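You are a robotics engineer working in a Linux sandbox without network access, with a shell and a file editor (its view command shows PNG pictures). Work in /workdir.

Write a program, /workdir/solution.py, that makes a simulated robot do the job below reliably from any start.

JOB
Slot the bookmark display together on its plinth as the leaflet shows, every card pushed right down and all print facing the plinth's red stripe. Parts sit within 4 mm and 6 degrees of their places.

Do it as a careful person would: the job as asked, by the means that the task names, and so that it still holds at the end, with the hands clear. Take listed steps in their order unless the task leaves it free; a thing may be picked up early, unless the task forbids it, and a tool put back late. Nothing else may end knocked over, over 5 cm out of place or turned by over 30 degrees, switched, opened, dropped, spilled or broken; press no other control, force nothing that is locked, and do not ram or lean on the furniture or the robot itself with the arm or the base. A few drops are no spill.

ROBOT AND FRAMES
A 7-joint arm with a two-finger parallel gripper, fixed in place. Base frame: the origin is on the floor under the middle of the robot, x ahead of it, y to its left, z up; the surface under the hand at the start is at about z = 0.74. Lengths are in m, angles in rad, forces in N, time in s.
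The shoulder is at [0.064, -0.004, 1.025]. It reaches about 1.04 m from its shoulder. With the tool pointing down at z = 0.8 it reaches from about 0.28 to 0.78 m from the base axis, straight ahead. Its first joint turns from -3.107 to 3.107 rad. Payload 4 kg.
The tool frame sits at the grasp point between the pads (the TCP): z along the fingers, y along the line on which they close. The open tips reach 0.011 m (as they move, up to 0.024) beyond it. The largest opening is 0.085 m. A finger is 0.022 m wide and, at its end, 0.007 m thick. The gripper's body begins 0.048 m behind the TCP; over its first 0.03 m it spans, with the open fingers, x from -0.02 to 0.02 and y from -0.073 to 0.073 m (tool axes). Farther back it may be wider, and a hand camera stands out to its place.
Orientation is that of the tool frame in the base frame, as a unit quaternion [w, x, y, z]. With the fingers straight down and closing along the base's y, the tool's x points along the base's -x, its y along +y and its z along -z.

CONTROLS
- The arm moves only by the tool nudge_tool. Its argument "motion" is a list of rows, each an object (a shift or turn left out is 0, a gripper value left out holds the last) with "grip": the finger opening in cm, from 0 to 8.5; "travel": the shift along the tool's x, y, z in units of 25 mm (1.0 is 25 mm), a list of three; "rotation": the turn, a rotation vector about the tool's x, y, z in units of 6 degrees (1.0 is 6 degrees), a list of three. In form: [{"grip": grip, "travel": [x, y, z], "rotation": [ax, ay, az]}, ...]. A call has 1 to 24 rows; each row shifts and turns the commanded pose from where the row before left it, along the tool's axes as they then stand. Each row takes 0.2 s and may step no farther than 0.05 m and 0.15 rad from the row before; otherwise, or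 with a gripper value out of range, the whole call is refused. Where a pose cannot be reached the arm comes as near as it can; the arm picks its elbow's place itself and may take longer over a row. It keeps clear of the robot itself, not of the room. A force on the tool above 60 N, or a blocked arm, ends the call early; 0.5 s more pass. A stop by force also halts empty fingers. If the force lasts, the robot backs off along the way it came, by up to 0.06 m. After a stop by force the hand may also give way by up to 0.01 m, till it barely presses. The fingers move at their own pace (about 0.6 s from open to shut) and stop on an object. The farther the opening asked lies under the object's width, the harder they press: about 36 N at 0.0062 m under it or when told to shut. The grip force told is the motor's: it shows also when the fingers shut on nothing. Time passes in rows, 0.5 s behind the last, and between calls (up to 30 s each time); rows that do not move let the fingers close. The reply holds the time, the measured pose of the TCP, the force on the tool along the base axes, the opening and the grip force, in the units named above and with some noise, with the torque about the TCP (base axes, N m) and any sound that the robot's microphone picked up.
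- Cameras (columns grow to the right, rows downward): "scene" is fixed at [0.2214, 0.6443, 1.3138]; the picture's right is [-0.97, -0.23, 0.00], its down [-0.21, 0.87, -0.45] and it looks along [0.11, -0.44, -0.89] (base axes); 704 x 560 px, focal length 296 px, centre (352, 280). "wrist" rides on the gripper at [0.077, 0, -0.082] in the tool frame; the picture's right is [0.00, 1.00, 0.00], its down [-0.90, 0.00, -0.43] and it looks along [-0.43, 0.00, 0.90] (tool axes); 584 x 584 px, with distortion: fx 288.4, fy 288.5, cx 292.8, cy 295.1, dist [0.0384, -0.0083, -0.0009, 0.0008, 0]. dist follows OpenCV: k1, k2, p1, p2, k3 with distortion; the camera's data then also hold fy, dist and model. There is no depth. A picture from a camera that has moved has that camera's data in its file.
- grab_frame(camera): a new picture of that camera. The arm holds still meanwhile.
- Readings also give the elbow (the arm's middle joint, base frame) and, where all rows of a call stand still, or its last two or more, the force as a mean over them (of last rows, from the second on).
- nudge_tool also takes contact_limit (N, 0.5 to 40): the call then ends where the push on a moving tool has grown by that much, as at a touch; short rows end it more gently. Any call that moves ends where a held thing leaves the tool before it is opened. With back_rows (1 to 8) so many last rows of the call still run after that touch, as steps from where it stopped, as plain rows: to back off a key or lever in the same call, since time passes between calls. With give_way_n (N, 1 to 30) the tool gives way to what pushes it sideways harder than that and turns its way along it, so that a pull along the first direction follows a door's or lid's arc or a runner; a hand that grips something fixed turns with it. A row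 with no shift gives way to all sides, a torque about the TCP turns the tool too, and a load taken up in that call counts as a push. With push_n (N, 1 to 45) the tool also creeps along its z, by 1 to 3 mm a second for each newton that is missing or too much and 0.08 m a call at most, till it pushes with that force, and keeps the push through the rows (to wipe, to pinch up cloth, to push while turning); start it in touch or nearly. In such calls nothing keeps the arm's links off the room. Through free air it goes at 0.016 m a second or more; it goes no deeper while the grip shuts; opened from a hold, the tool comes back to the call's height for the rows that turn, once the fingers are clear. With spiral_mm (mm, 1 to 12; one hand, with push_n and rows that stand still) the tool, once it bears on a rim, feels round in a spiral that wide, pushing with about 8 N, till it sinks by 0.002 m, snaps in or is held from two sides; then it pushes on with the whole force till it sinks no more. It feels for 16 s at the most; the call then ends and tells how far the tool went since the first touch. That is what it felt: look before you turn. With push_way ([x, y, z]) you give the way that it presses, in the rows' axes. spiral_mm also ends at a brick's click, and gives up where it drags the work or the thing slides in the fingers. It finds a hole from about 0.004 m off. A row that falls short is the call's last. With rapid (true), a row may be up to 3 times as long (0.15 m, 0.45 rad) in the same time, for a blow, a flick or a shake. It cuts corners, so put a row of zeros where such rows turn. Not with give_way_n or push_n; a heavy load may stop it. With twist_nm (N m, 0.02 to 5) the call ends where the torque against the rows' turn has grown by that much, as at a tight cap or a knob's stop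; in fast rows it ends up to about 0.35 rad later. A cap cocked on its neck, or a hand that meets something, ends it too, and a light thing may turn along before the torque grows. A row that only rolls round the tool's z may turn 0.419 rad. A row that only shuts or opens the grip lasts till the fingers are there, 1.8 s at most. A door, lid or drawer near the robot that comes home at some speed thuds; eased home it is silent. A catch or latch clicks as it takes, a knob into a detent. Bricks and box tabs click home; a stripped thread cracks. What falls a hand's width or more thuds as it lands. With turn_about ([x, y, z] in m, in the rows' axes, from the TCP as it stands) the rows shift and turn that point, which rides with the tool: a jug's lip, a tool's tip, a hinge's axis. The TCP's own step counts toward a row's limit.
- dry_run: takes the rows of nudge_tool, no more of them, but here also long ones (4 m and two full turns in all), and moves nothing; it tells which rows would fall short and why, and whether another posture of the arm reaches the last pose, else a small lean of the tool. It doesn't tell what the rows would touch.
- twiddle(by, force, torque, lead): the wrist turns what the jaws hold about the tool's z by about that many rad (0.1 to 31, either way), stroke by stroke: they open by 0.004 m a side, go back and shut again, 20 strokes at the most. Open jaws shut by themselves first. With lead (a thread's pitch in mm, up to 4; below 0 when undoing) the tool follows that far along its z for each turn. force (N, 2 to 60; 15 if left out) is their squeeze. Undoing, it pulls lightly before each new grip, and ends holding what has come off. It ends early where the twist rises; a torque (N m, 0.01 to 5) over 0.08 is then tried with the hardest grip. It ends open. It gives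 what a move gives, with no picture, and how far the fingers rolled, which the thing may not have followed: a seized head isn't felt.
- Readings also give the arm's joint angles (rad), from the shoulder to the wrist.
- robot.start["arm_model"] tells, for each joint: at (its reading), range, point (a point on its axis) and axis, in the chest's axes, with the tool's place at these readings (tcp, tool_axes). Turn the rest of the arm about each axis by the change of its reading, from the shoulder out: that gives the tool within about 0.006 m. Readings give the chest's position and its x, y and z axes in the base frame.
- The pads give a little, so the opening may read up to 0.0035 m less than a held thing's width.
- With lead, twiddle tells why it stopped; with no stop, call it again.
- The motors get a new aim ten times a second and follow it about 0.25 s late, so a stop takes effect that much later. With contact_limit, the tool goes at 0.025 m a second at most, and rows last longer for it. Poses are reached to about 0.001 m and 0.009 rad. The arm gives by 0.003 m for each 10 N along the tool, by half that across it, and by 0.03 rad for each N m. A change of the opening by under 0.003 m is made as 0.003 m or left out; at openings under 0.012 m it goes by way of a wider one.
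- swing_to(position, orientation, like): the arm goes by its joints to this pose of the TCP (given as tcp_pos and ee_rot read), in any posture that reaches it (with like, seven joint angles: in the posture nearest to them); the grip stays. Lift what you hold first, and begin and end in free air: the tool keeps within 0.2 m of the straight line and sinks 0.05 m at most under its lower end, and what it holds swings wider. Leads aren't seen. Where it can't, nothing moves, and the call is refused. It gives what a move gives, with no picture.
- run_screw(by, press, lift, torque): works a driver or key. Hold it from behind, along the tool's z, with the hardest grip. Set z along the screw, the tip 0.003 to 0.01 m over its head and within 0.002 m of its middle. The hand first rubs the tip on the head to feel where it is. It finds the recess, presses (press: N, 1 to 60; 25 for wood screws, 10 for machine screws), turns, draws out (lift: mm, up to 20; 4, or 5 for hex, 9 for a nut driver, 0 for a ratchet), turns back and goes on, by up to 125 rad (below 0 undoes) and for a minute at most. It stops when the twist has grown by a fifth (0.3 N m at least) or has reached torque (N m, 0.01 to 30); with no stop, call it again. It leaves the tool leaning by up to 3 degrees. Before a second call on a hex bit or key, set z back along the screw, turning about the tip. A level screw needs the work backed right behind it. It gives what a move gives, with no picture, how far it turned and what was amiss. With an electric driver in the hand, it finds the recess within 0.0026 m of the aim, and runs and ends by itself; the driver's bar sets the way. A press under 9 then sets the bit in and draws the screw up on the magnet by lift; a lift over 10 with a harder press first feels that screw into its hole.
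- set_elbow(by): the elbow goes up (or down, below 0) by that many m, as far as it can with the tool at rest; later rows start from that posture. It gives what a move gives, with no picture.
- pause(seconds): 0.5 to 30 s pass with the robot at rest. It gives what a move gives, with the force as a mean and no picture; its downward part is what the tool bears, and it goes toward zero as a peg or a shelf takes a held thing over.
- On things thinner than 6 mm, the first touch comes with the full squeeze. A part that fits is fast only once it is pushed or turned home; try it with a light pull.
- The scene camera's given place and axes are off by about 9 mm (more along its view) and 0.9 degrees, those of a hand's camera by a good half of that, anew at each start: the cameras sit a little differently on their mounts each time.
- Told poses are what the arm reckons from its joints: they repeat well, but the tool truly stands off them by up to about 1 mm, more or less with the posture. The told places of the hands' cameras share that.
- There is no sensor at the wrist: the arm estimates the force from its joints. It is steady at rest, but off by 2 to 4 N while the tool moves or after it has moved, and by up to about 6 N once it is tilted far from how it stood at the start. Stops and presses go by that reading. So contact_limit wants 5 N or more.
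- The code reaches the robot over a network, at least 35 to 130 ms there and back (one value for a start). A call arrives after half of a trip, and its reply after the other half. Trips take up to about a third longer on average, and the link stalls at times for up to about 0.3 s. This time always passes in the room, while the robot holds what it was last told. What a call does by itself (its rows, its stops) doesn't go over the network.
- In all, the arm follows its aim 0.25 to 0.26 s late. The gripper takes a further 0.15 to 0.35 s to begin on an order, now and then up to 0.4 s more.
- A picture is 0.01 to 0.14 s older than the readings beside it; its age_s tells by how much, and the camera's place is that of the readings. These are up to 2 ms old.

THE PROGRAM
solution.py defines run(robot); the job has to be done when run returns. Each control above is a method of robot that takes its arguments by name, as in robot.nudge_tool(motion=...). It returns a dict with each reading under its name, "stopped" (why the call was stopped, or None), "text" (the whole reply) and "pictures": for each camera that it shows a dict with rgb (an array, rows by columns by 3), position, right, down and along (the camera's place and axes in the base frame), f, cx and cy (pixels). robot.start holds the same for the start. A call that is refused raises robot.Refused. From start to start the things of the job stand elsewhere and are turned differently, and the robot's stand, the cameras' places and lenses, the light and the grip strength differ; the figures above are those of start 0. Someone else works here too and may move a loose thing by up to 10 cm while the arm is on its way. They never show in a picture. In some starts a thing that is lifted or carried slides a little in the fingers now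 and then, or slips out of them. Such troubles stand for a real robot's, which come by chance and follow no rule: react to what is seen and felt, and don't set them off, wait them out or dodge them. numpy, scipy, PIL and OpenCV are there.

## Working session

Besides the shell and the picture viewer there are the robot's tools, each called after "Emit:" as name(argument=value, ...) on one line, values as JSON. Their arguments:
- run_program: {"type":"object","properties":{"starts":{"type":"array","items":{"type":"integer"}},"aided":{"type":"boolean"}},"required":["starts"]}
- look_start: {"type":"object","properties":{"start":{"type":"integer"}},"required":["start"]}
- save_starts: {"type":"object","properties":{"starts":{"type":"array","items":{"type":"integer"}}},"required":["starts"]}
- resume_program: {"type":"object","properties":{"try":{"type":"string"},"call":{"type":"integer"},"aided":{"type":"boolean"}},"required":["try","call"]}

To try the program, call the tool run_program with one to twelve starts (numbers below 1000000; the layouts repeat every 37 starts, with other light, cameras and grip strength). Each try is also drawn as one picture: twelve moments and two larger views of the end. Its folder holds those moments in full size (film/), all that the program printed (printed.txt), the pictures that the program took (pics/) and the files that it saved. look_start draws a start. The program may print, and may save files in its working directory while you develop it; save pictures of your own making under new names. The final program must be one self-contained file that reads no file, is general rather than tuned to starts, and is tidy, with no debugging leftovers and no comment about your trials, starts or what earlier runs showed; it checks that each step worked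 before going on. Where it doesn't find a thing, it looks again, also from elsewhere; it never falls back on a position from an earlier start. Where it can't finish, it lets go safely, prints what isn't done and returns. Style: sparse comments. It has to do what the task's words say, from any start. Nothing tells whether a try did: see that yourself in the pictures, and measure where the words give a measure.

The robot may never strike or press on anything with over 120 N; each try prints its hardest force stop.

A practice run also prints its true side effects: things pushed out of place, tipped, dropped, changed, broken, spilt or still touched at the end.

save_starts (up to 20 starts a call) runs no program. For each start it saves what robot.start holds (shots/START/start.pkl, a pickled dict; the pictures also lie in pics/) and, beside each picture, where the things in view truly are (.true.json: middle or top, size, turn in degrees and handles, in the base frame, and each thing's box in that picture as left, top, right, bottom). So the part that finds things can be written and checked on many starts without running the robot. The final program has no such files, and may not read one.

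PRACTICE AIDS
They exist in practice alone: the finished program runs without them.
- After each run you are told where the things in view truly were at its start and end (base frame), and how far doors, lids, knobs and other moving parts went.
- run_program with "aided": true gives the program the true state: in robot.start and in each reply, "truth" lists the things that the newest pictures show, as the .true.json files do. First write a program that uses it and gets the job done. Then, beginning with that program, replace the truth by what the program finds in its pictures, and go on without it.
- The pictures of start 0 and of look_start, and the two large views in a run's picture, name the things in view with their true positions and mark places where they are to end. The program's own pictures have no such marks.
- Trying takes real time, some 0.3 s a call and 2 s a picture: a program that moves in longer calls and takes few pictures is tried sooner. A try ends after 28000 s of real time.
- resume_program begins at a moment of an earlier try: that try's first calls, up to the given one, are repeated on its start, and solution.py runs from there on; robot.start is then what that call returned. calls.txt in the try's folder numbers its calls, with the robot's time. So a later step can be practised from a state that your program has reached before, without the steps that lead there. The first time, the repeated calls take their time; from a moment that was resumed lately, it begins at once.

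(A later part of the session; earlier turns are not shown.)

```bash
cd /workdir; cat dev/e21.py; cat src/c_arm.py; cat src/d_hunt.py; cat dev/dbg.py; cat mk
```

```text
def run(robot):
    import json
    best = None
    for r, i in json.load(open('/workdir/dev/stands.json')):
        t = [float(l.split('t=')[1].split()[0]) for l in open(f'/workdir/runs/{r}/log.txt') if l.startswith(f'[{i}]')][0]
        if abs(t - robot.start['time']) < 0.6: best = r
    job = boot(robot, best, int(best.split('start')[1])); arm = job.arm
    holder = min(job.holders, key=lambda h: np.linalg.norm(h.pose[:2, 3] - arm.tool[:2, 3]))
    across = min(holder.grooves, key=lambda a: abs(a - (inv(holder.pose) @ arm.tool)[1, 3]))
    options = []
    for cant in (5 * DEG, -5 * DEG):
        seat = Seat(holder, flat_pose(0, across, 0, 0), 0.026, 0.012, 6, cant)
        held = inv(arm.tool) @ seat.above(0.036); f = held[2, :3]; lean = np.arctan2(f[0], -f[2])
        options.append((abs(lean) < 1.5 * DEG, np.sign(lean) == np.sign(cant), cant, seat, held))
    *_, seat, held = max(options, key=lambda o: o[:3]); hold = Pinch(held)
    print(best, 'cant', seat.cant / DEG)
    def gap(): return seat.gap(arm.tool @ hold.card)
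    def down(a): arm.move(job.over(seat, hold, -0.02, a), contact_limit=6, step=0.005); return gap()
    def zig(a, amp, sink, n):
        arm.move(job.over(seat, hold, 0.031, a)); out = [down(a)]
        if out[-1] > 0.012:
            A, w = arm.aim, seat.pose[:3, 1]
            arm.move(*(shifted(A, w * amp * MM * (-1) ** i * (i < n) + (0, 0, -sink * MM * i)) for i in range(n + 1)), step=0.003, contact_limit=12)
            out.append(gap())
            out.append(down(a))
        return out
    def wig(a, amp, yaw, push, sink):
        arm.move(job.over(seat, hold, 0.031, a)); out = [down(a)]
        for k in range(4):
            if out[-1] < 0.012: break
            A, G = arm.aim, seat.pose
            A = shifted(A, G[:3, 1] * ((job.over(seat, hold, 0.02, a) - A)[:3, 3] @ G[:3, 1]))
            stops = [G @ pose((0, amp * MM * np.sin(4 * u), -sink * MM * u / 2 / np.pi), (0, 0, yaw * DEG * np.sin(3 * u))) @ inv(G) @ A for u in np.arange(1, 25) * np.pi / 12]
            if push:
                arm.move(*stops, push_n=push, push_way=(-A[2, :3]).tolist()); arm.aim = arm.tool
            else:
                arm.move(*stops, contact_limit=15)
            out.append(gap()); out.append(down(a))
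        return out
    def alt(a):
        out = []
        for s in np.array([0, 0, -0.6, 0.6, 0.6, -0.6, -1.2, 1.2, 1.2, -1.2, -1.8, 1.8, 1.8, -1.8]) * MM:
            arm.move(job.over(seat, hold, 0.033, a + s)); out.append(down(a + s))
            if out[-1] < 0.012: break
            arm.move(job.over(seat, hold, 0.033, a + s)); seat.cant *= -1
        return out
    for name, f in eval(open('/workdir/dev/modes.txt').read(), locals()):
        for a in (1.2, -1.2, 2, -2):
            t0 = arm.reading['time']; P0 = holder.pose
            out = f(a * MM)
            arm.move(job.over(seat, hold, 0.036, a * MM))
            view = arm.look(); job.follow(holder, [view])
            print(name, a, [round(g * 1000) for g in out], f"{arm.reading['time'] - t0:.0f}s", p6(inv(P0) @ holder.pose)[[1, 5]])
            arm.swing(job.over(seat, hold, 0.036))


POLE_AZIMUTH = 1.35


def reading_pose(reading):
    w, x, y, z = reading["ee_rot"]
    return pose(reading["tcp_pos"], Rotation.from_quat([x, y, z, w]).as_rotvec())


def pointing_down(at, heading, pitch=0.0):
    """The tool with its x along the heading; a pitch swings the fingers toward that heading."""
    return flat_pose(*at, heading) @ pose(turn=(np.pi, 0, 0)) @ pose(turn=(0, pitch, 0))


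def fingertip(opening):
    """How far beyond the TCP the tips reach."""
    return np.sqrt(0.0571 ** 2 - (opening / 2 - 0.0054) ** 2) - 0.0325


@cache
def hand_spheres(opening):
    """The middles and radii of spheres that stand for the hand, its cameras and the wrist."""
    gap, tip = opening / MM / 2, fingertip(opening) / MM
    finger = [(x, gap + 3.25, tip - z, 3.25) for x in (-7.75, 0, 7.75) for z in (3.25, 10, 17, 25, 34)]
    finger += [(x, gap + 8, tip - z, 4.5) for x in (-3.5, 3.5) for z in (10.5, 19, 28, 36)]
    outer = [(gap + 8, tip - 41), (gap + 26, tip - 51), (56 + gap / 6, -64 - gap / 2)]
    finger += [(x, y, z, 8) for x in (-6, 6) for a, b in zip(outer, outer[1:]) for y, z in np.linspace(a, b, 4)[1:]]
    finger += [(x, y, z, 8) for x in (-13, 13) for y, z in np.linspace((gap + 7, tip - 45), (13, -55), 4)]
    finger += [(0, 45, -80, 20), (60, 25, -165, 32)]
    body = [(80, 0, -100, 32), (0, 0, -90, 42)] + [(0, 0, z, 55) for z in range(-135, -330, -45)]
    spheres = np.vstack([finger, np.multiply(finger, (1, -1, 1, 1)), body]) * MM
    return spheres[:, :3], spheres[:, 3]


def zyz(matrix):
    """Euler angles about z, y and z."""
    return (np.arctan2(matrix[1, 2], matrix[0, 2]), np.arccos(np.clip(matrix[2, 2], -1, 1)),
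            np.arctan2(matrix[2, 1], -matrix[2, 0]))


class Arm:
    """Moves the tool to poses in the base frame, keeping count of the pose that the robot aims at."""

    def __init__(self, robot):
        self.robot = robot
        self.reading = robot.start
        self.aim = self.tool
        self.mount = np.eye(4)
        self.tool_seats = []
        self.emptied_at = None
        self.model = model = robot.start["arm_model"]
        self.chest = np.array(robot.start["chest position"])
        points = np.array(model["point"])
        self.shoulder = self.chest + (points[0][0], points[0][1], points[1][2])
        self.upper, self.fore, self.hand = (np.linalg.norm(a - b) for a, b in (
            (points[3], points[1]), (points[5], points[3]), (model["tcp"], points[5])))
        self.limits = np.array(model["range"])

    @property
    def tool(self):
        return reading_pose(self.reading)

    def azimuth(self, point):
        return np.arctan2(point[1] - self.shoulder[1], point[0] - self.shoulder[0])

    def slack(self, T):
        """How much farther the arm could stretch at this pose."""
        return self.upper + self.fore - np.linalg.norm(apply(T, (0, 0, -self.hand)) - self.shoulder)

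    def joints(self, T, swivel=0.0):
        """Joint angles for a pose, with the elbow swung aside from straight up by the swivel."""
        reach = apply(T, (0, 0, -self.hand)) - self.shoulder
        span = np.clip(np.linalg.norm(reach), 0.15, self.upper + self.fore - 1e-4)
        side = Rotation.from_rotvec(swivel * unit(reach)).apply(unit(np.cross((0, 0, 1), reach)))
        lift = np.arccos((self.upper ** 2 + span ** 2 - self.fore ** 2) / (2 * self.upper * span))
        bend = np.arccos((span ** 2 - self.upper ** 2 - self.fore ** 2) / (2 * self.upper * self.fore))
        upper = Rotation.from_rotvec(-lift * side).apply(unit(reach))
        frame = np.column_stack([np.cross(side, upper), side, upper])
        q1, q2, q3 = zyz(frame)
        if abs(q3) > np.pi / 2:
            q1, q2, q3 = wrap(q1 + np.pi), -q2, wrap(q3 + np.pi)
        q5, q6, q7 = zyz((frame @ pose(turn=(0, bend, 0))[:3, :3]).T @ T[:3, :3])
        return np.array([q1, q2, -q3, bend, -q5, q6, wrap(np.pi - q7)])

    def tool_for(self, joints):
        T, tool = pose(self.chest), pose(self.model["tcp"])
        tool[:3, :3] = np.transpose(self.model["tool_axes"])
        for angle, at, point, axis in zip(joints, self.model["at"], self.model["point"], self.model["axis"]):
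            T = T @ pose(point, (angle - at) * unit(np.array(axis))) @ inv(pose(point))
        return T @ tool

    def note(self, reading):
        """Keeps a reply, and the place where the fingers last came to shut on nothing."""
        if reading["opening"] < 0.002 <= self.reading["opening"]:
            self.emptied_at = reading["tcp_pos"]
        self.reading = reading

    def rows(self, start, end, step):
        turn = turn_of(inv(start) @ end)
        shift = end[:3, 3] - start[:3, 3]
        count = max(1, int(np.ceil(max(np.linalg.norm(shift) / step, np.linalg.norm(turn) / min(0.14, 8 * step)))))
        stops = [shifted(start, shift * i / count) @ pose(turn=turn * i / count) for i in range(count + 1)]
        return [({"travel": ((inv(a) @ b)[:3, 3] / 0.025).tolist(), "rotation": (turn / count / (6 * DEG)).tolist()}, b)
                for a, b in zip(stops, stops[1:])]

    def move(self, *targets, step=0.035, **options):
        """Straight lines through the targets. False if a touch, a lost grip or the arm's reach ended the move."""
        plan = [row for a, b in zip((self.aim,) + targets, targets) for row in self.rows(a, b, step)]
        for first in range(0, len(plan), 24):
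            rows, stops = zip(*plan[first:first + 24])
            self.note(self.robot.nudge_tool(motion=list(rows), **options))
            path, self.aim = (self.aim,) + stops, stops[-1]
            if self.reading["stopped"] or "out of reach" in self.reading["text"]:
                self.aim = self.nearest_on(path) if "row's line" in self.reading["text"] else self.tool
                return False
        return True

    def nearest_on(self, path):
        at = self.tool[:3, 3]
        near = []
        for a, b in zip(path, path[1:]):
            way = b[:3, 3] - a[:3, 3]
            share = np.clip((at - a[:3, 3]) @ way / max(way @ way, 1e-12), -1, 1)
            near.append(shifted(a, share * way) @ pose(turn=max(share, 0) * turn_of(inv(a) @ b)))
        return min(near, key=lambda T: np.linalg.norm(T[:3, 3] - at))

    def posture(self, T):
        """The joint angles for a pose that best keep the joints off their stops and the elbow off the stand's pole."""
        def cost(option):
            swivel, q = option
            near_stops = np.abs(q[3:]) - self.limits[3:, 1] + (0.15, 0.5, 0.2, 0.6)
            excess = np.maximum(np.r_[near_stops, q[0] - POLE_AZIMUTH, 0.4 - q[5]], 0)
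            return swivel ** 2 + 6 * excess @ excess + 0.04 * abs(q[6] - self.reading["joint angles"][6])

        return min(((swivel, self.joints(T, swivel)) for swivel in np.arange(-12, 13) * 0.1), key=cost)[1]

    def can_reach(self, T):
        return self.slack(T) > 0.012 and (np.abs(self.posture(T)) < self.limits[:, 1] - 0.15).all()

    def swing(self, T, like=None):
        """Goes by the joints, which also makes the robot's aim exact again. For free air only."""
        x, y, z, w = Rotation.from_matrix(T[:3, :3]).as_quat()
        like = np.clip(self.posture(T) if like is None else like, *self.limits.T)
        try:
            self.note(self.robot.swing_to(position=T[:3, 3].tolist(), orientation=[w, x, y, z], like=like.tolist()))
        except self.robot.Refused:
            return False
        self.aim = T if np.linalg.norm(self.tool[:3, 3] - T[:3, 3]) < 1.8 * MM else self.tool
        return not self.reading["stopped"]

    def raised(self, T, height):
        return self.within_reach(shifted(T, (0, 0, max(height - T[2, 3], 0))))

    def go(self, T, height):
        """Up to a height, across by the joints (if need be, in stages) and down to the pose."""
        if self.aim[2, 3] < height - 0.005:
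            self.move(self.raised(self.aim, height))
        over = self.raised(T, height)
        if not self.swing(over):
            for joints in np.linspace(self.reading["joint angles"], self.posture(over), 6)[1:-1]:
                self.swing(self.raised(self.tool_for(joints), height), joints)
            if not self.swing(over):
                return self.travel(T, height)
        return T[2, 3] >= height or self.move(self.within_reach(T))

    def within_reach(self, T, pivot=(0, 0, 0)):
        """The pose, with the wrist leaning toward the robot about the pivot as far as it takes to get there."""
        azimuth = self.azimuth(T[:3, 3])
        axis = T[:3, :3].T @ (np.sin(azimuth), -np.cos(azimuth), 0)
        for angle in np.arange(0, 40, 0.5) * DEG:
            lean = T @ pose(pivot, axis * angle) @ inv(pose(pivot))
            if self.slack(lean) >= 7 * MM:
                break
        return lean

    def polar(self, T, roll=0.0):
        """Azimuth, radius, height, heading against the azimuth (the one nearest to the wrist's roll) and tilt."""
        azimuth = self.azimuth(T[:3, 3])
        heading = np.arctan2(T[1, 0] + T[0, 1], T[0, 0] - T[1, 1])
        tilt = turn_of(inv(pointing_down(T[:3, 3], heading)) @ T)
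        radius = np.linalg.norm((T[:3, 3] - self.shoulder)[:2])
        return np.r_[azimuth, radius, T[2, 3], roll + wrap(heading - azimuth - roll), tilt]

    def from_polar(self, azimuth, radius, z, heading, *tilt):
        x, y = self.shoulder[:2] + radius * np.array([np.cos(azimuth), np.sin(azimuth)])
        return self.within_reach(pointing_down((x, y, z), azimuth + heading) @ pose(turn=tilt))

    def travel(self, T, height=0.0):
        """Up to a height, round the base and down to the pose; the wrist never rolls through its stop."""
        here = self.polar(self.aim, self.reading["joint angles"][6])
        there = self.polar(T, self.posture(T)[6])
        up, over = (np.r_[stop[:2], max(stop[2], height), stop[3:]] for stop in (here, there))
        path = []
        for a, b in ((here, up), (up, over), (over, there)):
            count = int(np.ceil(np.max(np.abs(b - a) / (0.05, 0.03, 0.04, 0.09, 0.07, 0.07, 0.07)) - 0.01))
            path += [self.from_polar(*(a + (b - a) * (i + 1) / count)) for i in range(count)]
        return self.move(*path, step=0.048) if path else True

    def feel_down(self, force, spiral_mm):
        way = self.aim[:3, :3].T @ (0, 0, -1)
        self.note(self.robot.nudge_tool(motion=[{}] * 3, push_n=force, push_way=way.tolist(), spiral_mm=spiral_mm))
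        self.aim = self.tool

    def grip(self, opening):
        self.note(self.robot.nudge_tool(motion=[{"grip": opening * 100}]))

    def look(self):
        picture = self.robot.grab_frame(camera="wrist")["pictures"]["wrist"]
        if len(self.tool_seats) < 12:
            seat = inv(View(picture).told) @ self.tool
            self.tool_seats.append(np.r_[seat[:3, 3], turn_of(seat)])
        seat = np.mean(self.tool_seats, 0)
        view = View(picture, pose(seat[:3], seat[3:]), self.reading["opening"])
        view.mount = self.mount
        return view


class Clues:
    """What one view shows of a card that may lie anyhow: edges and colours that the known solids don't explain."""

    def __init__(self, view, kind, solids):
        lens = np.array([(view.focal[0], 0, view.centre[0]), (0, view.focal[1], view.centre[1]), (0, 0, 1)])
        self.eye, self.lens = view.camera[:3, 3], lens @ inv(view.camera)[:3]
        self.size = np.array(view.rgb.shape[1::-1])

        def straightened(image):
            return cv2.undistort(image, lens, np.array(view.dist, float))

        def colour(hue, gaps):
            like = cv2.morphologyEx(straightened(likeness(view, hue)), cv2.MORPH_CLOSE, np.ones((gaps, gaps)))
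            return np.minimum(4 * like - 1, 0.6)

        rays = np.stack(np.meshgrid(*map(np.arange, self.size), 1), -1)[:, :, 0] @ inv(self.lens[:, :3]).T
        self.depth = np.where(view.behind_hand(self.eye + rays) | ~view.in_frame(view.project(self.eye + rays)), 0, 2.0)
        self.depth[[0, -1]] = self.depth[:, [0, -1]] = 0
        alike, white = np.zeros((2, *self.depth.shape), bool)
        for other, T in solids:
            if other in SLABS and other != "groove":
                eye, ways = apply(inv(T), self.eye), rays @ T[:3, :3]
                far = -eye[1] / (ways[..., 1] + 1e-9)
                inside = SLABS[other].depth_at(eye[::2] + far[..., None] * ways[..., ::2]) > 0
                hit = inside & (far > 0) & (far < self.depth)
                self.depth[hit], alike[hit], white[hit] = far[hit], other == kind, other in ("block", "leaflet")

        kraft, front = colour("kraft", 5), colour(kind, 25 if kind in PRINTED else 5)
        front = np.minimum(front, ~(alike | (white & (kind == "divider"))))
        logs = np.log(straightened(view.rgb) + 15)
        logs = cv2.GaussianBlur(logs, (0, 0), 0.9) - 0.7 * cv2.GaussianBlur(logs, (0, 0), 2.5)
        doubled = ((cv2.Sobel(logs, cv2.CV_32F, 1, 0) + 1j * cv2.Sobel(logs, cv2.CV_32F, 0, 1)) ** 2).mean(2)
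        doubled /= np.abs(doubled) + 0.09 ** 2
        back = np.minimum(kraft, white) - gaussian_filter(np.abs(doubled), 3)
        self.faces = np.stack([front, back if kind in PRINTED else front])

        fresh = np.float32(cv2.dilate(np.uint8((front > 0.3) | ((kraft > 0.3) & ((self.depth > 1) | white))), np.ones((7, 7))))
        fresh = np.maximum(fresh, 0.15) * (self.depth > 0)
        known = np.concatenate([apply(T, EDGES[other].points) for other, T in solids if other in EDGES])
        for at in known[view.sees(known, solids)] @ self.lens[:, :3].T + self.lens[:, 3]:
            cv2.circle(fresh, np.round(at[:2] / at[2]).astype(int).tolist(), 3, 0.15, -1)
        self.edges = {blur: gaussian_filter(doubled * fresh, blur) * np.hypot(1, blur / 1.5) for blur in (1, 2, 4, 8)}

    def pixels(self, at):
        """Rows, columns and whether in view, for points in the picture's homogeneous coordinates."""
        column, row = (np.clip(at[..., i] / np.maximum(at[..., 2], 0.01) + 0.5, 0, self.size[i] - 1).astype(int) for i in (0, 1))
        return row, column, at[..., 2] < self.depth[row, column] + 4 * MM

    def merits(self, poses, rim, ways, face, blur):
        seen_as = np.float32(self.lens @ poses)
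        row, column, seen = self.pixels(apply(seen_as, face))
        facing = (unit(self.eye - poses[:, :3, 3]) * poses[:, :3, 1]).sum(1)
        colour = seen * self.faces[(facing > 0).astype(int)[:, None], row, column]
        at, ways = apply(seen_as, rim), ways @ seen_as[:, :, :3].swapaxes(1, 2)
        row, column, seen = self.pixels(at)
        du, dv = (ways[..., i] * at[..., 2] - at[..., i] * ways[..., 2] for i in (0, 1))
        edge = self.edges[blur][row, column]
        along = seen * np.minimum((edge.real * (dv * dv - du * du) - edge.imag * 2 * du * dv) / (du * du + dv * dv + 1e-12), 0.8)
        return np.minimum(0.15 + 1.5 * np.abs(facing), 1) * (along.mean(1) + 0.6 * colour.mean(1))


def hunt(views, kind, solids, centre, scatter, guesses):
    """The likeliest poses of a card that lies anyhow, about `scatter` from the centre: random ones, refined."""
    clues, slab = [Clues(view, kind, solids) for view in views], SLABS[kind]
    rim, ways, face = map(np.float32, (*slab.rim(7 * MM), slab.face(19 * MM)))
    random = np.random.default_rng(len(views))

    def lowest(poses):
        return apply(poses, slab.hull)[..., 2].min(1)

    def merits(poses, blur):
        every = max(1, blur // 2)
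        total = np.concatenate([sum(clue.merits(part, rim[::every], ways[::every], face[::every], blur) for clue in clues)
                                for part in np.array_split(poses, len(poses) // 500 + 1)])
        return total / len(clues) - 30 * np.maximum(TABLE_Z - lowest(poses), 0)

    def ranked(poses, blur, count):
        sunk = np.clip(-clearance(solids, apply(poses, face)) / MM, 0, 3).mean(1)
        poses = poses[np.argsort(0.2 * sunk - merits(poses, blur))]
        corners, free, kept = apply(poses, slab.hull), np.ones(len(poses), bool), []
        while free.any() and len(kept) < count:
            kept.append(free.argmax())
            free &= np.abs(corners - corners[kept[-1]]).max((1, 2)) > 12 * MM
        return poses[kept]

    many = 400000
    poses = (pose(turn=random.normal(0, 1, (many, 3)) * (1, 1, 0) * random.choice((0.15, 0.9), (many, 1)))
             @ pose(turn=np.outer(random.uniform(0, 2 * np.pi, many), (0, 0, 1)))
             @ pose(turn=np.outer(random.choice((-1, 1), many), (np.pi / 2, 0, 0))) @ pose(-slab.middle))
    poses[:, :2, 3] += centre[:2] + random.normal(0, scatter, (many, 2))
    poses[:, 2, 3] += TABLE_Z + random.exponential(0.02, many) - lowest(poses)
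    poses = np.concatenate([guesses, poses[np.argsort(-merits(poses, 8))[:3000]]])
    for count, blur, size in ((1000, 8, 6), (500, 4, 4), (300, 4, 3), (150, 2, 2), (80, 2, 2), (60, 2, 1), (30, 1, 1), (20, 1, 0.5)):
        steps = random.normal(0, size, (40, 6)) * np.repeat((MM, DEG), 3)
        steps[:4] = np.pi * np.eye(6)[2:] * (0, 0, 0, 1, 1, 1)
        trials = ranked(poses, blur, count)[:, None] @ pose(slab.middle + steps[:, :3], steps[:, 3:]) @ pose(-slab.middle)
        poses = trials[np.arange(len(trials)), merits(trials.reshape(-1, 4, 4), blur).reshape(len(trials), -1).argmax(1)]
    found = [*ranked(poses, 1, 4), *ranked(np.array(guesses), 2, 3)]
    turns = pose(turn=[(0, 0, 0), (0, 0, np.pi * (kind in PRINTED))])
    return [T @ turns[merits(T @ turns, 2).argmax()] for T in found]


import pickle, sys
np.set_printoptions(precision=1, suppress=True, linewidth=200)
SHOTS = []
Arm.force = property(lambda self: np.array(self.reading['wrist_force']))
LAST = {}
LOG = open('log.txt', 'w')
def log(*a, **k): print(*a, file=LOG, flush=True, **k)
def both(*a): print(*a); log(*a)
def p6(T): return np.r_[T[:3, 3] * 1000, turn_of(T) / DEG]
_feel = Arm.feel_down
def feel(self, *a): print('  feel', LAST['card']); return _feel(self, *a)
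Arm.feel_down = feel
def callers():
    f, out = sys._getframe(2), []
    while f:
        if isinstance(f.f_locals.get('self'), Job) and not f.f_code.co_name.startswith('<') and f.f_code.co_name != 'g': out.append(f.f_code.co_name)
        f = f.f_back
    return out
def keep(view, arm, tag):
    job = LAST['job']
    SHOTS.append(dict(rgb=cv2.imencode('.png', view.rgb.astype(np.uint8))[1], told=view.told, tool=view.tool, opening=view.opening, mount=view.mount, tag=tag,
        focal=view.focal, centre=view.centre, dist=view.dist, time=arm.reading['time'], aim=arm.aim, truth=LAST.get('truth'), card=LAST.get('card'),
        plinth=job.plinth.pose, cards=[(c.kind, c.pose, c.base is job.plinth) for c in job.cards], holders=[h.pose for h in job.holders],
        leaflet=job.leaflet.pose, edge=job.edge, last=None, bases=[(None, None) if c.base is None else ((job.plinth, *job.holders).index(c.base), c.base.cards[c]) for c in job.cards]))
    log(f'[{len(SHOTS) - 1}] {tag} t={arm.reading["time"]} call={LAST["calls"]}')
_look = Arm.look
def look(self):
    view = _look(self); keep(view, self, '<'.join(callers()[:3])); return view
Arm.look = look
_scene = Job.scene
def scene(self):
    view = _scene(self); keep(view, self.arm, 'scene'); return view
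Job.scene = scene
def truth_off(kind, T):
    """True middle in the estimated frame (mm), true tilt, yaw error."""
    ts = [t for t in LAST.get('truth') or [] if t['name'].startswith('display' if kind == 'plinth' else kind)]
    if not ts or kind == 'groove' or T is None: return ''
    mid = np.array([0, 0, -0.006]) if kind == 'plinth' else np.insert((SLABS[kind].outline.min(0) + SLABS[kind].outline.max(0)) / 2, 1, 0)
    t = min(ts, key=lambda t: np.linalg.norm(t['centre'] - apply(T, mid)))
    yaw = wrap((t['yaw'] + (90 if kind in ('side', 'divider') else 0)) * DEG - yaw_of(T)) / DEG
    return f"true{(apply(inv(T), t['centre']) - mid) * 1000} yaw {yaw:.1f} tilt {np.degrees(np.arccos(min(T[2, 2], 1))):.0f}/{t.get('tilt', 0)}"
_fit = Fit.__init__
def fit(self, views, parts, guess, *a, **k):
    _fit(self, views, parts, guess, *a, **k)
    log('    fit', parts[0][0], len(parts), f'{self.share:.2f} {self.count}', p6(inv(guess) @ self.pose), truth_off(parts[0][0], self.pose @ parts[0][1]))
Fit.__init__ = fit
_upd = Hold.update
def upd(self, view):
    _upd(self, view)
    log(f'    hold {self.match:.2f} ', self.slide / (MM, MM, MM, DEG), truth_off(LAST['card'].split()[0], view.tool @ self.card))
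Hold.update = upd
_cal = calibrate
def calibrate(*a):
    r = _cal(*a); log('    cal', p6(r[0]), f'{r[2]:.2f}', truth_off('plinth', r[1])); return r
def traced(name, short=False):
    f = getattr(Job, name)
    def g(self, *a, **k):
        if name == 'place': LAST['card'] = a[0].name; log('=====', a[0].name)
        try: r = f(self, *a, **k)
        except Dropped:
            log(f'  {name} DROPPED')
            if name == 'still_held': LAST['drop'] = self.arm.tool; both('DROP', LAST['card'], callers()[:3], 't', self.arm.reading['time'], self.arm.reading['tcp_pos'], 'call', LAST['calls'])
            raise
        if name != 'still_held':
            log(f'  {name} ->', r if isinstance(r, (bool, np.bool_, type(None))) else 'ok')
            if short and (r is None or (isinstance(r, (bool, np.bool_)) and not r)): print('  no', name, LAST['card'], 'call', LAST['calls'])
        return r
    setattr(Job, name, g)
for n in ('place', 'still_held', 'take_stock', 'fetch'): traced(n)
for n in ('grab', 'lift', 'press', 'tap', 'sight', 'seated', 'carry', 'locate', 'insert'): traced(n, True)
_gap = Seat.gap
def gap(self, T):
    r = _gap(self, T); log(f'    gap {r * 1000:.1f} F', LAST['job'].arm.force); return r
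Seat.gap = gap
import time as _time
def announced(name):
    f = getattr(Job, name)
    def g(self, card, *a):
        t0, c0 = self.arm.reading['time'], LAST['calls']
        log('--', name)
        try: return f(self, card, *a)
        finally: (log if name in ('rescue','seek') else both)(f'  {name} {card.name} calls {c0}-{LAST["calls"]} {self.arm.reading["time"] - t0:.0f}s', 'base', None if card.base is None else (self.plinth, *self.holders).index(card.base), truth_off(card.kind, card.pose) if name == 'seek' else '')
    setattr(Job, name, g)
for n in ('seek', 'rescue', 'stand', 'slide'):
    if hasattr(Job, n): announced(n)
_bg = Planner.best_grasp
def bg(self, *a):
    t0 = _time.time(); g = _bg(self, *a); SHOTS and SHOTS[-1].update(last=self.card.pose, state=([b.pose for b in (LAST['job'].plinth, *LAST['job'].holders, LAST['job'].leaflet)]))
    if g is None: both(f'  plan none {_time.time() - t0:.0f}s')
    else: both(f'  plan cost {g.cost:.1f} open {g.opening} pitch {np.degrees(np.arcsin(g.approach[1,2])):.0f} at', g.approach[:3,3]*1000, f'{_time.time() - t0:.0f}s')
    return g
Planner.best_grasp = bg
_job = Job.__init__
def job_init(self, robot):
    LAST['job'] = self; LAST['calls'] = 0
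    for name in ('nudge_tool', 'swing_to', 'pause', 'set_elbow', 'grab_frame', 'dry_run'):
        def wrapper(_f=getattr(robot, name), _n=name, **kw):
            LAST['calls'] += 1
            try: r = _f(**kw)
            except robot.Refused as e:
                log('  refused', _n, callers()[:2], str(e)[:40] if _n == 'swing_to' else str(e)[:200]); log(kw); LAST['calls'] -= 1; raise
            if _n == 'swing_to': log('    swing like', np.round(kw['like'], 2).tolist(), 'got', np.round(r['joint angles'], 2).tolist())
            if _n == 'grab_frame': LAST['truth'] = r.get('truth')
            elif _n != 'dry_run' and (r['stopped'] or 'out of reach' in r['text']):
                log('   ', _n, len(kw.get('motion', [])), kw.get('contact_limit'), 'tcp', r['tcp_pos'], 'F', r['wrist_force'], 'o', r['opening'], 'STOP', str(r['stopped'])[:90], [l for l in r['text'].split('\n') if 'reach' in l or 'joint angles' in l] if 'out of reach' in r['text'] else '')
                if 'out of reach' in r['text'] or (r['stopped'] and not kw.get('contact_limit') and 'left the tool' not in r['stopped'] and not kw.get('push_n')): print('  stop', callers()[:3], str(r['stopped'])[:60], 'call', LAST['calls'])
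            return r
        setattr(robot, name, wrapper)
    _job(self, robot)
Job.__init__ = job_init
_run = run
def run(robot):
    try:
        _run(robot)
    finally:
        pickle.dump(SHOTS, open('shots.pkl', 'wb'))
        print('t', LAST['job'].arm.reading['time'], 'calls', LAST['calls'])
#!/bin/bash
cd /workdir; cat src/*.py dev/dbg.py "$@" > solution.py
```

```bash
cd /workdir; cat src/d_plan.py; cat dev/inject.py; cat dev/modes.txt; cat dev/ed.py; cat dev/xlib.py dev/res2.py dev/lim.py
```

```text
OPEN = 0.014
BACK_OFF = pose((0, 0, -0.06))


class Seat:
    """A card's place in a base. It starts to slot in at `entry` over that, and counts as in within `play`.

    With a cant, it goes in corner first."""

    def __init__(self, base, local, entry, play=3.5 * MM, force=15, cant=0.0):
        self.base, self.local, self.entry, self.play, self.force, self.cant = base, local, entry, play, force, cant

    @property
    def pose(self):
        return self.base.pose @ self.local

    def above(self, height):
        return self.base.pose @ pose((0, 0, height), (0, self.cant * np.clip(height / self.entry, 0, 1), 0)) @ self.local

    def gap(self, T):
        """How high the higher end of a card at this pose is over the seat."""
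        ends = [(x, 0, 0) for x in (-SIDE_X * MM, SIDE_X * MM)]
        return (apply(T, ends) - apply(self.pose, ends))[:, 2].max()


def rests_of(slab):
    """The poses in which a card stands firmly on one of its edges along the x axis, and how far each is from upright."""
    for a, b in zip(slab.hull, np.roll(slab.hull, -1, 0)):
        angle = np.arctan2(b[2] - a[2], b[0] - a[0])
        T = pose(turn=(0, angle, 0)) @ pose(-(a + b) / 2)
        if abs(apply(T, slab.weight)[0]) < np.linalg.norm(b - a) / 2 - 8 * MM:
            yield T, abs(angle)


def line(a, b, step):
    """Poses from a to b."""
    shift, turn = b[:3, 3] - a[:3, 3], turn_of(inv(a) @ b)
    shares = np.linspace(0, 1, int((np.linalg.norm(shift) + 0.12 * np.linalg.norm(turn)) / step) + 2)[:, None]
    return pose(shares * shift) @ a @ pose(turn=shares * turn)


class Grasp:
    """`approach` is the open hand's pose in the card's frame and `held` the card's in the shut hand's.

    A pitched hand gets one finger under the edge of a lying card, which then tips up between the pads."""

    def __init__(self, approach, held, opening, cost):
        self.approach, self.held, self.opening, self.cost = approach, held, opening, cost
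        self.lift = None


class Planner:
    """Finds a way to take a loose card by its faces and stand it in a free groove, touching nothing else."""

    def __init__(self, arm, card, room, holders, edge):
        self.arm, self.card, self.room, self.edge = arm, card, room, edge
        self.grooves = [(holder, flat_pose(0, across, 0, facing)) for holder in holders
                        for across in holder.free_grooves() for facing in (0, np.pi)]
        self.slab = SLABS[card.kind]
        self.rests = list(rests_of(self.slab))
        self.skin = np.vstack([EDGES[card.kind].points[::2], self.slab.face(7 * MM)])
        self.sunk = np.minimum(clearance(room, apply(card.pose, self.skin)), 0) - 1.2 * MM

    def margins(self, poses, opening, card=None):
        """How far the hand keeps off everything, the card at that pose included."""
        centres, radii = hand_spheres(opening)
        points = apply(poses, centres)
        solids = self.room + ([] if card is None else [(self.card.kind, card)])
        _, inward, up = np.moveaxis(apply(inv(self.edge), points), -1, 0)
        table = np.clip(-inward - 2 * MM, up + MM, up + 0.025)
        return (np.minimum(clearance(solids, points), table) - radii).min(-1)

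    def open_to_above(self, T, opening, card):
        """Whether the open hand can come down and in along its fingers to that pose."""
        arm, back = self.arm, T @ BACK_OFF
        top = shifted(back, (0, 0, 0.2))
        return (self.margins(line(T, back, 5 * MM), opening, card).min() > 0.5 * MM
                and self.margins(line(back, top, 0.01), opening, card).min() > 4 * MM
                and arm.can_reach(T) and arm.can_reach(back) and np.abs(arm.posture(top) - arm.posture(T)).max() < 2.2)

    def passes(self, tools, cards):
        """Whether the shut hand and the card can go through these poses without shoving anything."""
        return self.margins(tools, 4 * MM).min() > 0 and np.sum(clearance(self.room, apply(cards, self.skin)) < self.sunk) < 4

    def times_tried(self, poses):
        """How often the hand has gone for the card at about these poses."""
        return sum(np.linalg.norm((poses - T) * (1, 1, 1, 5), axis=(1, 2)) < 0.8 for T in self.card.tried)

    def grasps(self):
        points, ways = Slab(self.slab.hull[:, ::2] / MM).rim(10 * MM, 3 * MM)
        edges = pose(points, np.outer(-np.arctan2(ways[:, 2], ways[:, 0]), (0, 1, 0)))
        pad = np.array(list(product(np.arange(-10, 11, 2.5), [0], np.arange(-21, 0, 2.5)))) * MM
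        shove, found = 5 * np.linalg.norm(self.card.pose[:2, 1]), []
        for slant, pitch, depth in product(range(-45, 46, 15), (0, 12, 24, 33, 42, 52), (8, 13, 20, 30)):
            if pitch and (abs(slant) > 30 or depth > 20):
                continue
            slant, pitch, depth = slant * DEG, pitch * DEG, depth * MM
            rise = (depth + 11 * MM * abs(np.tan(slant))) * np.tan(pitch)
            opening = round(max(rise + 4 * MM / np.cos(pitch) + 3 * MM + depth / 6, OPEN - MM), 3)
            for side, flip in product((1, -1) if pitch else (1,), (0, np.pi)):
                start = edges @ pose(turn=(0, slant, 0))
                area = (self.slab.depth_at(apply(start, pad + (0, 0, depth))[..., ::2]) > 0).mean(1)
                start, area = start[area > 0.25], area[area > 0.25]
                turned = pose(turn=(0, 0, flip))
                approach = start @ pose(turn=(side * pitch, 0, 0)) @ pose((0, side * rise / 2, depth - fingertip(opening))) @ turned
                held = inv(start @ pose((0, 0, depth - fingertip(4 * MM))) @ turned)
                margin = self.margins(self.card.pose @ approach, opening)
                lever = apply(held, [self.slab.weight])[:, 0, 0] / 0.04
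                cost = (pitch / (15 * DEG) + (shove if pitch else 0) + abs(slant) + lever ** 2 + 4 * (1 - area)
                        + 3 * np.maximum(1 - margin / (4 * MM), 0) + 2 * self.times_tried(self.card.pose @ approach))
                found += [Grasp(approach[i], held[i], opening, cost[i]) for i in np.flatnonzero(margin > 0.5 * MM)]
        return found

    def lift(self, grasp):
        """The tool's way out with the card: tipping it about its far edge, then clear of what is round it."""
        T, card = self.card.pose @ grasp.approach, self.card.pose
        far = pose(apply(inv(grasp.held), (0, 0, apply(grasp.held, self.slab.hull)[:, 2].max())))
        lying, gripped = card @ far, T @ grasp.held @ far
        cards = line(lying, shifted(gripped, (lying - gripped)[:3, 3]), 5 * MM) @ inv(far)
        arc = (cards @ inv(grasp.held) - T)[:, :3, 3]
        tipping = shifted(T, arc - np.linspace(arc[0], 0, len(arc)))
        if not self.passes(tipping, cards):
            return None
        tipped, up = tipping[-1], np.array([0, 0, 1])
        for way in (up, unit(up - T[2, 1] * T[:3, 1]), -T[:3, 2]):
            out = shifted(tipped, 0.1 * way)
            path = np.concatenate([line(tipped, out, 5 * MM), line(out, shifted(out, (0, 0, 0.15)), 0.01)])
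            if way[2] > 0.3 and self.arm.can_reach(out) and self.passes(path, path @ grasp.held):
                return tipping[1:], out

    def seats(self, held):
        """The ways to stand the card in a free groove, with costs: best upright, next with its top toward the robot."""
        for (holder, groove), (rest, askew) in product(self.grooves, self.rests):
            fingers = (groove @ rest)[:3, :3] @ held[2, :3]
            lean = np.arctan2(fingers[0], -fingers[2])
            if abs(lean) < 95 * DEG:
                seat = Seat(holder, groove @ rest, 0.026, play=0.01, force=6, cant=np.copysign(5 * DEG, lean))
                away = seat.pose[:2, 2] @ unit(seat.pose[:2, 3])
                yield seat, lean ** 2 + (7 + 2 * askew + 2 * away if askew else 0)

    def can_fetch(self, card):
        """Whether the hand has room for its usual grip on the card at that pose."""
        return self.margins(card @ pointing_down(self.card.grip, 0), OPEN) > -4.5 * MM

    def can_stand(self, held, seat):
        T = seat.pose @ inv(held)
        over = seat.above(0.06) @ inv(held)
        return (self.margins(line(T, shifted(T, (0, 0, 0.2)), 0.01), OPEN).min() > 4 * MM
                and (seat.local[2, 2] < 0.99 or self.can_fetch(seat.pose))
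                and self.open_to_above(T, OPEN, seat.pose) and self.arm.can_reach(over))

    def good_seats(self, held, limit=np.inf):
        options = sorted(self.seats(held), key=lambda option: option[1])
        return ((seat, cost) for seat, cost in options if cost < limit and self.can_stand(held, seat))

    def best_grasp(self):
        best, least = None, np.inf
        rated = [(grasp.cost + min((cost for _, cost in self.seats(grasp.held)), default=np.inf), grasp) for grasp in self.grasps()]
        for bound, grasp in sorted(rated, key=lambda pair: pair[0]):
            if bound > least - 0.5:
                break
            if not self.open_to_above(self.card.pose @ grasp.approach, grasp.opening, self.card.pose):
                continue
            grasp.lift = self.lift(grasp)
            if grasp.lift:
                for _, cost in islice(self.good_seats(grasp.held, least - grasp.cost), 1):
                    best, least = grasp, grasp.cost + cost
        return best

    def best_slide(self):
        """The tool's way for sliding the card toward the table's edge, from as near its middle as may be."""
        slab, slope = self.slab, np.linalg.norm(self.card.pose[:2, 1])
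        if slope > 0.45:
            return None
        relief, beside = Relief(self), slab.rim(0.01)[0] + (SLOT * MM, 0, 0)
        slots = beside[(slab.distance(beside) > MM) & (slab.distance(beside + (3.5 * MM, 0, 0)) < 0)]
        for spots, hook in ((slots if slope > 0.025 else [], 12 * DEG), (slab.face(0.013), 0)):
            for spot in sorted(spots, key=lambda spot: np.linalg.norm(spot - slab.weight)):
                if way := Slide(self, relief, spot, hook).way():
                    return way


class Relief:
    """How high the things round a lying card stand over the table, up to 4 cm. What overhangs the card is left out."""

    CELL = 4 * MM

    def __init__(self, planner):
        self.origin = planner.edge @ pose((-0.7, -0.15, 0))
        grid = np.stack(np.meshgrid(np.arange(0, 1.4, self.CELL), np.arange(0, 0.7, self.CELL), 0), -1)[:, :, 0]
        floor, lying = apply(self.origin, grid), planner.card.pose
        heights = np.max([z * (clearance(planner.room, floor + (0, 0, z)) < 2.5 * MM) for z in np.arange(14) * 3 * MM], 0)
        card = (lying[:3, 3] - floor) @ lying[:3, 1] / lying[2, 1]
        under = planner.slab.distance(apply(inv(lying), floor + card[..., None] * (0, 0, 1))) < self.CELL
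        heights[under] = np.clip(card - planner.slab.half, 0, heights)[under]
        self.maps = np.float32(np.dstack([cv2.dilate(heights, np.ones((size, size))) for size in (1, 3, 5, 9)]))

    def at(self, points):
        """The heights at the points, then the greatest ones within 4, 8 and 16 mm of them."""
        return sample(self.maps, apply(inv(self.origin), points)[:, :2] / self.CELL, cv2.INTER_NEAREST).T


class Slide:
    """Finds a way to slide a lying card, under the shut fingertips, till it sticks out over the table's edge.

    Stops are cells of a grid: along the edge, and toward it. The card rides over what it lies on,
    but never uphill, which would shove that along. With a hook, the hand leans by that angle so that
    a corner of the fingertips sits in a slot, and the way ends once the card is down on the table."""

    CELL, STEP_UP = 0.01, 5 * MM

    def __init__(self, planner, relief, spot, hook):
        self.planner, self.arm, self.relief, self.hook = planner, planner.arm, relief, hook
        lying, edge = planner.card.pose, planner.edge
        self.spot = np.r_[apply(lying, spot)[:2], TABLE_Z]
        levelled = pose(turn=np.cross(lying[:3, 1] * np.sign(lying[2, 1]), (0, 0, 1)))
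        self.points = apply(levelled, (planner.skin - spot) @ lying[:3, :3].T)
        self.along, inward, _ = apply(inv(edge) @ lying, [spot, planner.slab.weight]).min(0) - (0, 0.014, 0)
        self.rows = max(round(inward / self.CELL), 1)
        self.step = edge[:3, :2] * (self.CELL, -inward / self.rows)
        self.ground, self.rest = cache(self.ground), cache(self.rest)

    def ground(self, cell):
        return self.relief.at(self.spot + self.step @ cell + self.points)

    def rest(self, cell):
        """The height of the pressed card's underside at the spot, and its slope."""
        terms = np.insert(self.points[:, :2], 0, 1, axis=1)
        plane = linprog((1, 0, 0), -terms, -self.ground(cell)[0], bounds=(-0.45, 0.45)).x
        return plane[0], plane[1:]

    def tool(self, cell, stance, above=0.0):
        at = self.spot + self.step @ cell + (0, 0, self.rest(cell)[0] + 2 * self.planner.slab.half + above)
        T = pointing_down(at, stance[0]) @ pose(turn=(*stance[1:], 0))
        tip = -np.sign(T[2, :3].round(6)) * (0.011, 0.007, fingertip(0))
        return self.arm.within_reach(T @ inv(pose(tip)), tip)

    def way(self):
        """The tool's poses along the way, or None."""
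        queue, seen = [], set()
        headings = self.arm.azimuth(self.spot) + np.arange(-135, 136, 45) * DEG
        for stance in product(headings, {-self.hook, self.hook}, {-self.hook, self.hook}):
            descent = [self.tool((0, 0), stance, above) for above in np.arange(0.2, 0.005, -0.01)]
            if self.planner.margins(np.array(descent), 0).min() > MM:
                queue.append((0, 0, stance, [(0, 0)]))
        while queue:
            _, cost, stance, cells = heappop(queue)
            i, j = cells[-1]
            if j == self.rows and len(cells) > 7:
                propped = sum(self.rest(cell)[0] > 0.1 * MM for cell in cells)
                return [self.tool(cell, stance) for cell in (cells[:propped + 2] if self.hook else cells)]
            height, slope = self.rest((i, j))
            for cell in product((i - 1, i, i + 1), (j - 1, j, min(j + 1, self.rows))):
                blocked, *tight = (self.ground(cell) - height - self.points[:, :2] @ slope).max(1) > self.STEP_UP
                if blocked or (cell, stance) in seen or self.rest(cell)[0] > height + 0.4 * MM:
                    continue
                seen.add((cell, stance))
                T = self.tool(cell, stance, 0.01)
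                room = self.planner.margins(T, 0)
                if room > 0 and T[2, 2] < -0.87 and abs(self.along + cell[0] * self.CELL) < 0.5:
                    risk = np.dot(tight, (12, 6, 2)) + 6 * max(1 - room / 0.01, 0)
                    total = cost + np.hypot(cell[0] - i, cell[1] - j) * (1 + risk)
                    heappush(queue, (total + 1.5 * (self.rows - cell[1]), total, stance, cells + [cell]))

# practice only: opens the fingers once, at a random point of one carry
_init0 = Job.__init__
def init_inject(self, robot):
    _init0(self, robot)
    rng = np.random.default_rng(int(np.asarray(robot.start['pictures']['scene']['rgb'], np.int64).sum()) + SALT)
    state = dict(card=self.cards[rng.choice(CHOICE)].name, rows=int(rng.integers(0, 3) if rng.random() < 0.45 else rng.integers(3, 24)))
    nudge = robot.nudge_tool
    def wrapped(**kw):
        names = []
        f = sys._getframe(1)
        while f: names.append(f.f_code.co_name); f = f.f_back
        if state['card'] == LAST.get('card') and state['rows'] is not None and 'travel' in names and 'carry' in names:
            rows = kw['motion']
            if len(rows) < 24: state['rows'] = min(state['rows'], len(rows) - 1)
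            if state['rows'] < len(rows):
                i, state['rows'] = state['rows'], None
                i = min(i, 18)
                nudge(motion=rows[:i] + [dict(rows[i], grip=1.2)] + rows[i + 1:i + 4] + [{}] * 2)
                r = dict(nudge(motion=[{'grip': 0}]))
                r['stopped'] = 'the held thing left the tool'
                return r
            state['rows'] -= len(rows)
        return nudge(**kw)
    robot.nudge_tool = wrapped
Job.__init__ = init_inject
_place = Job.place
def place_once(self, card):
    _place(self, card)
    if 'drop' in LAST: raise Unfinished('(test ends here) recovered')
Job.place = place_once
[('pos', lambda a: wig(a, 3.5, 2, 0, 3)), ('push', lambda a: wig(a, 3.5, 2, 3, 0))]
def sub(f,a,b):
    s=open(f).read(); assert s.count(a)==1,(f,a,s.count(a)); open(f,'w').write(s.replace(a,b))
G,V,A,F,H,P,J=('/workdir/src/'+n+'.py' for n in ('a_geom','b_view','c_arm','d_find','d_hunt','d_plan','e_job'))


import pickle
def boot(robot, run, start, call=10 ** 9):
    """A Job in the state of a stored shot."""
    first = pickle.load(open(f'/workdir/shots/{start % 37}/start.pkl', 'rb'))
    for key in ('arm_model', 'chest position'): robot.start.setdefault(key, first[key])
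    if 'tcp_pos' not in robot.start: robot.start.update(robot.pause(seconds=0.5))
    job = Job(robot)
    s = pickle.load(open(f'/workdir/runs/{run}/shots.pkl', 'rb'))
    s = [x for x in s if x['tool'] is not None and x['time'] <= robot.start['time'] + 0.5][-1]
    job.arm.mount = s['mount']
    job.plinth.stand_at(s['plinth'])
    for h, T in zip(job.holders, s['holders']): h.stand_at(T)
    if s.get('leaflet') is not None: job.leaflet.stand_at(s['leaflet'])
    for i, (c, (k, T, placed)) in enumerate(zip(job.cards, s['cards'])):
        if 'bases' in s:
            b, local = s['bases'][i]
            c.move_to(None if b is None else (job.plinth, *job.holders)[b], local)
        elif placed: c.move_to(job.plinth, c.seat.local)
        c.pose = T
    LAST['card'] = s['card']
    def view(x):
        T = x['told']
        v = View(dict(rgb=cv2.imdecode(x['rgb'], 1), f=x['focal'][0], fy=x['focal'][1], cx=x['centre'][0], cy=x['centre'][1], dist=x['dist'], position=T[:3, 3], right=T[:3, 0], down=T[:3, 1], along=T[:3, 2]), inv(T) @ x['tool'], x['opening'])
        v.mount = s['mount']; return v
    S = pickle.load(open(f'/workdir/runs/{run}/shots.pkl', 'rb'))
    job.edge = table_edge([view(x) for x in S if x['tag'].startswith('crossview')][:2], job.arm.azimuth(job.plinth.pose[:3, 3]))
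    return job
def truth(job, kind):
    job.arm.look()
    ts = [t for t in LAST['truth'] if t['name'].startswith(kind)]
    log("   ", kind, [(t['centre'], t['yaw'], t.get('tilt')) for t in ts], 'tcp', job.arm.reading['tcp_pos'], 'F', job.arm.reading['wrist_force'])
    return ts[0] if ts else None


def run(robot):
    import json
    r = json.load(open('/workdir/dev/from.json'))
    job = boot(robot, r, int(r.split('start')[1]))
    card = next(c for c in job.cards if c.name == LAST['card'])
    print(r, card.name)
    card.move_to(None)
    try:
        job.place(card)
    except Unfinished as why:
        print('Not done:', why)
    finally:
        pickle.dump(SHOTS, open('shots.pkl', 'wb'))
        print('t', job.arm.reading['time'], 'calls', LAST['calls'])

_sl = Job.slide
def sl(self, card):
    LAST['n'] = LAST.get('n', 0) + 1
    if LAST['n'] > 4: raise Unfinished('test')
    _sl(self, card)
Job.slide = sl
```

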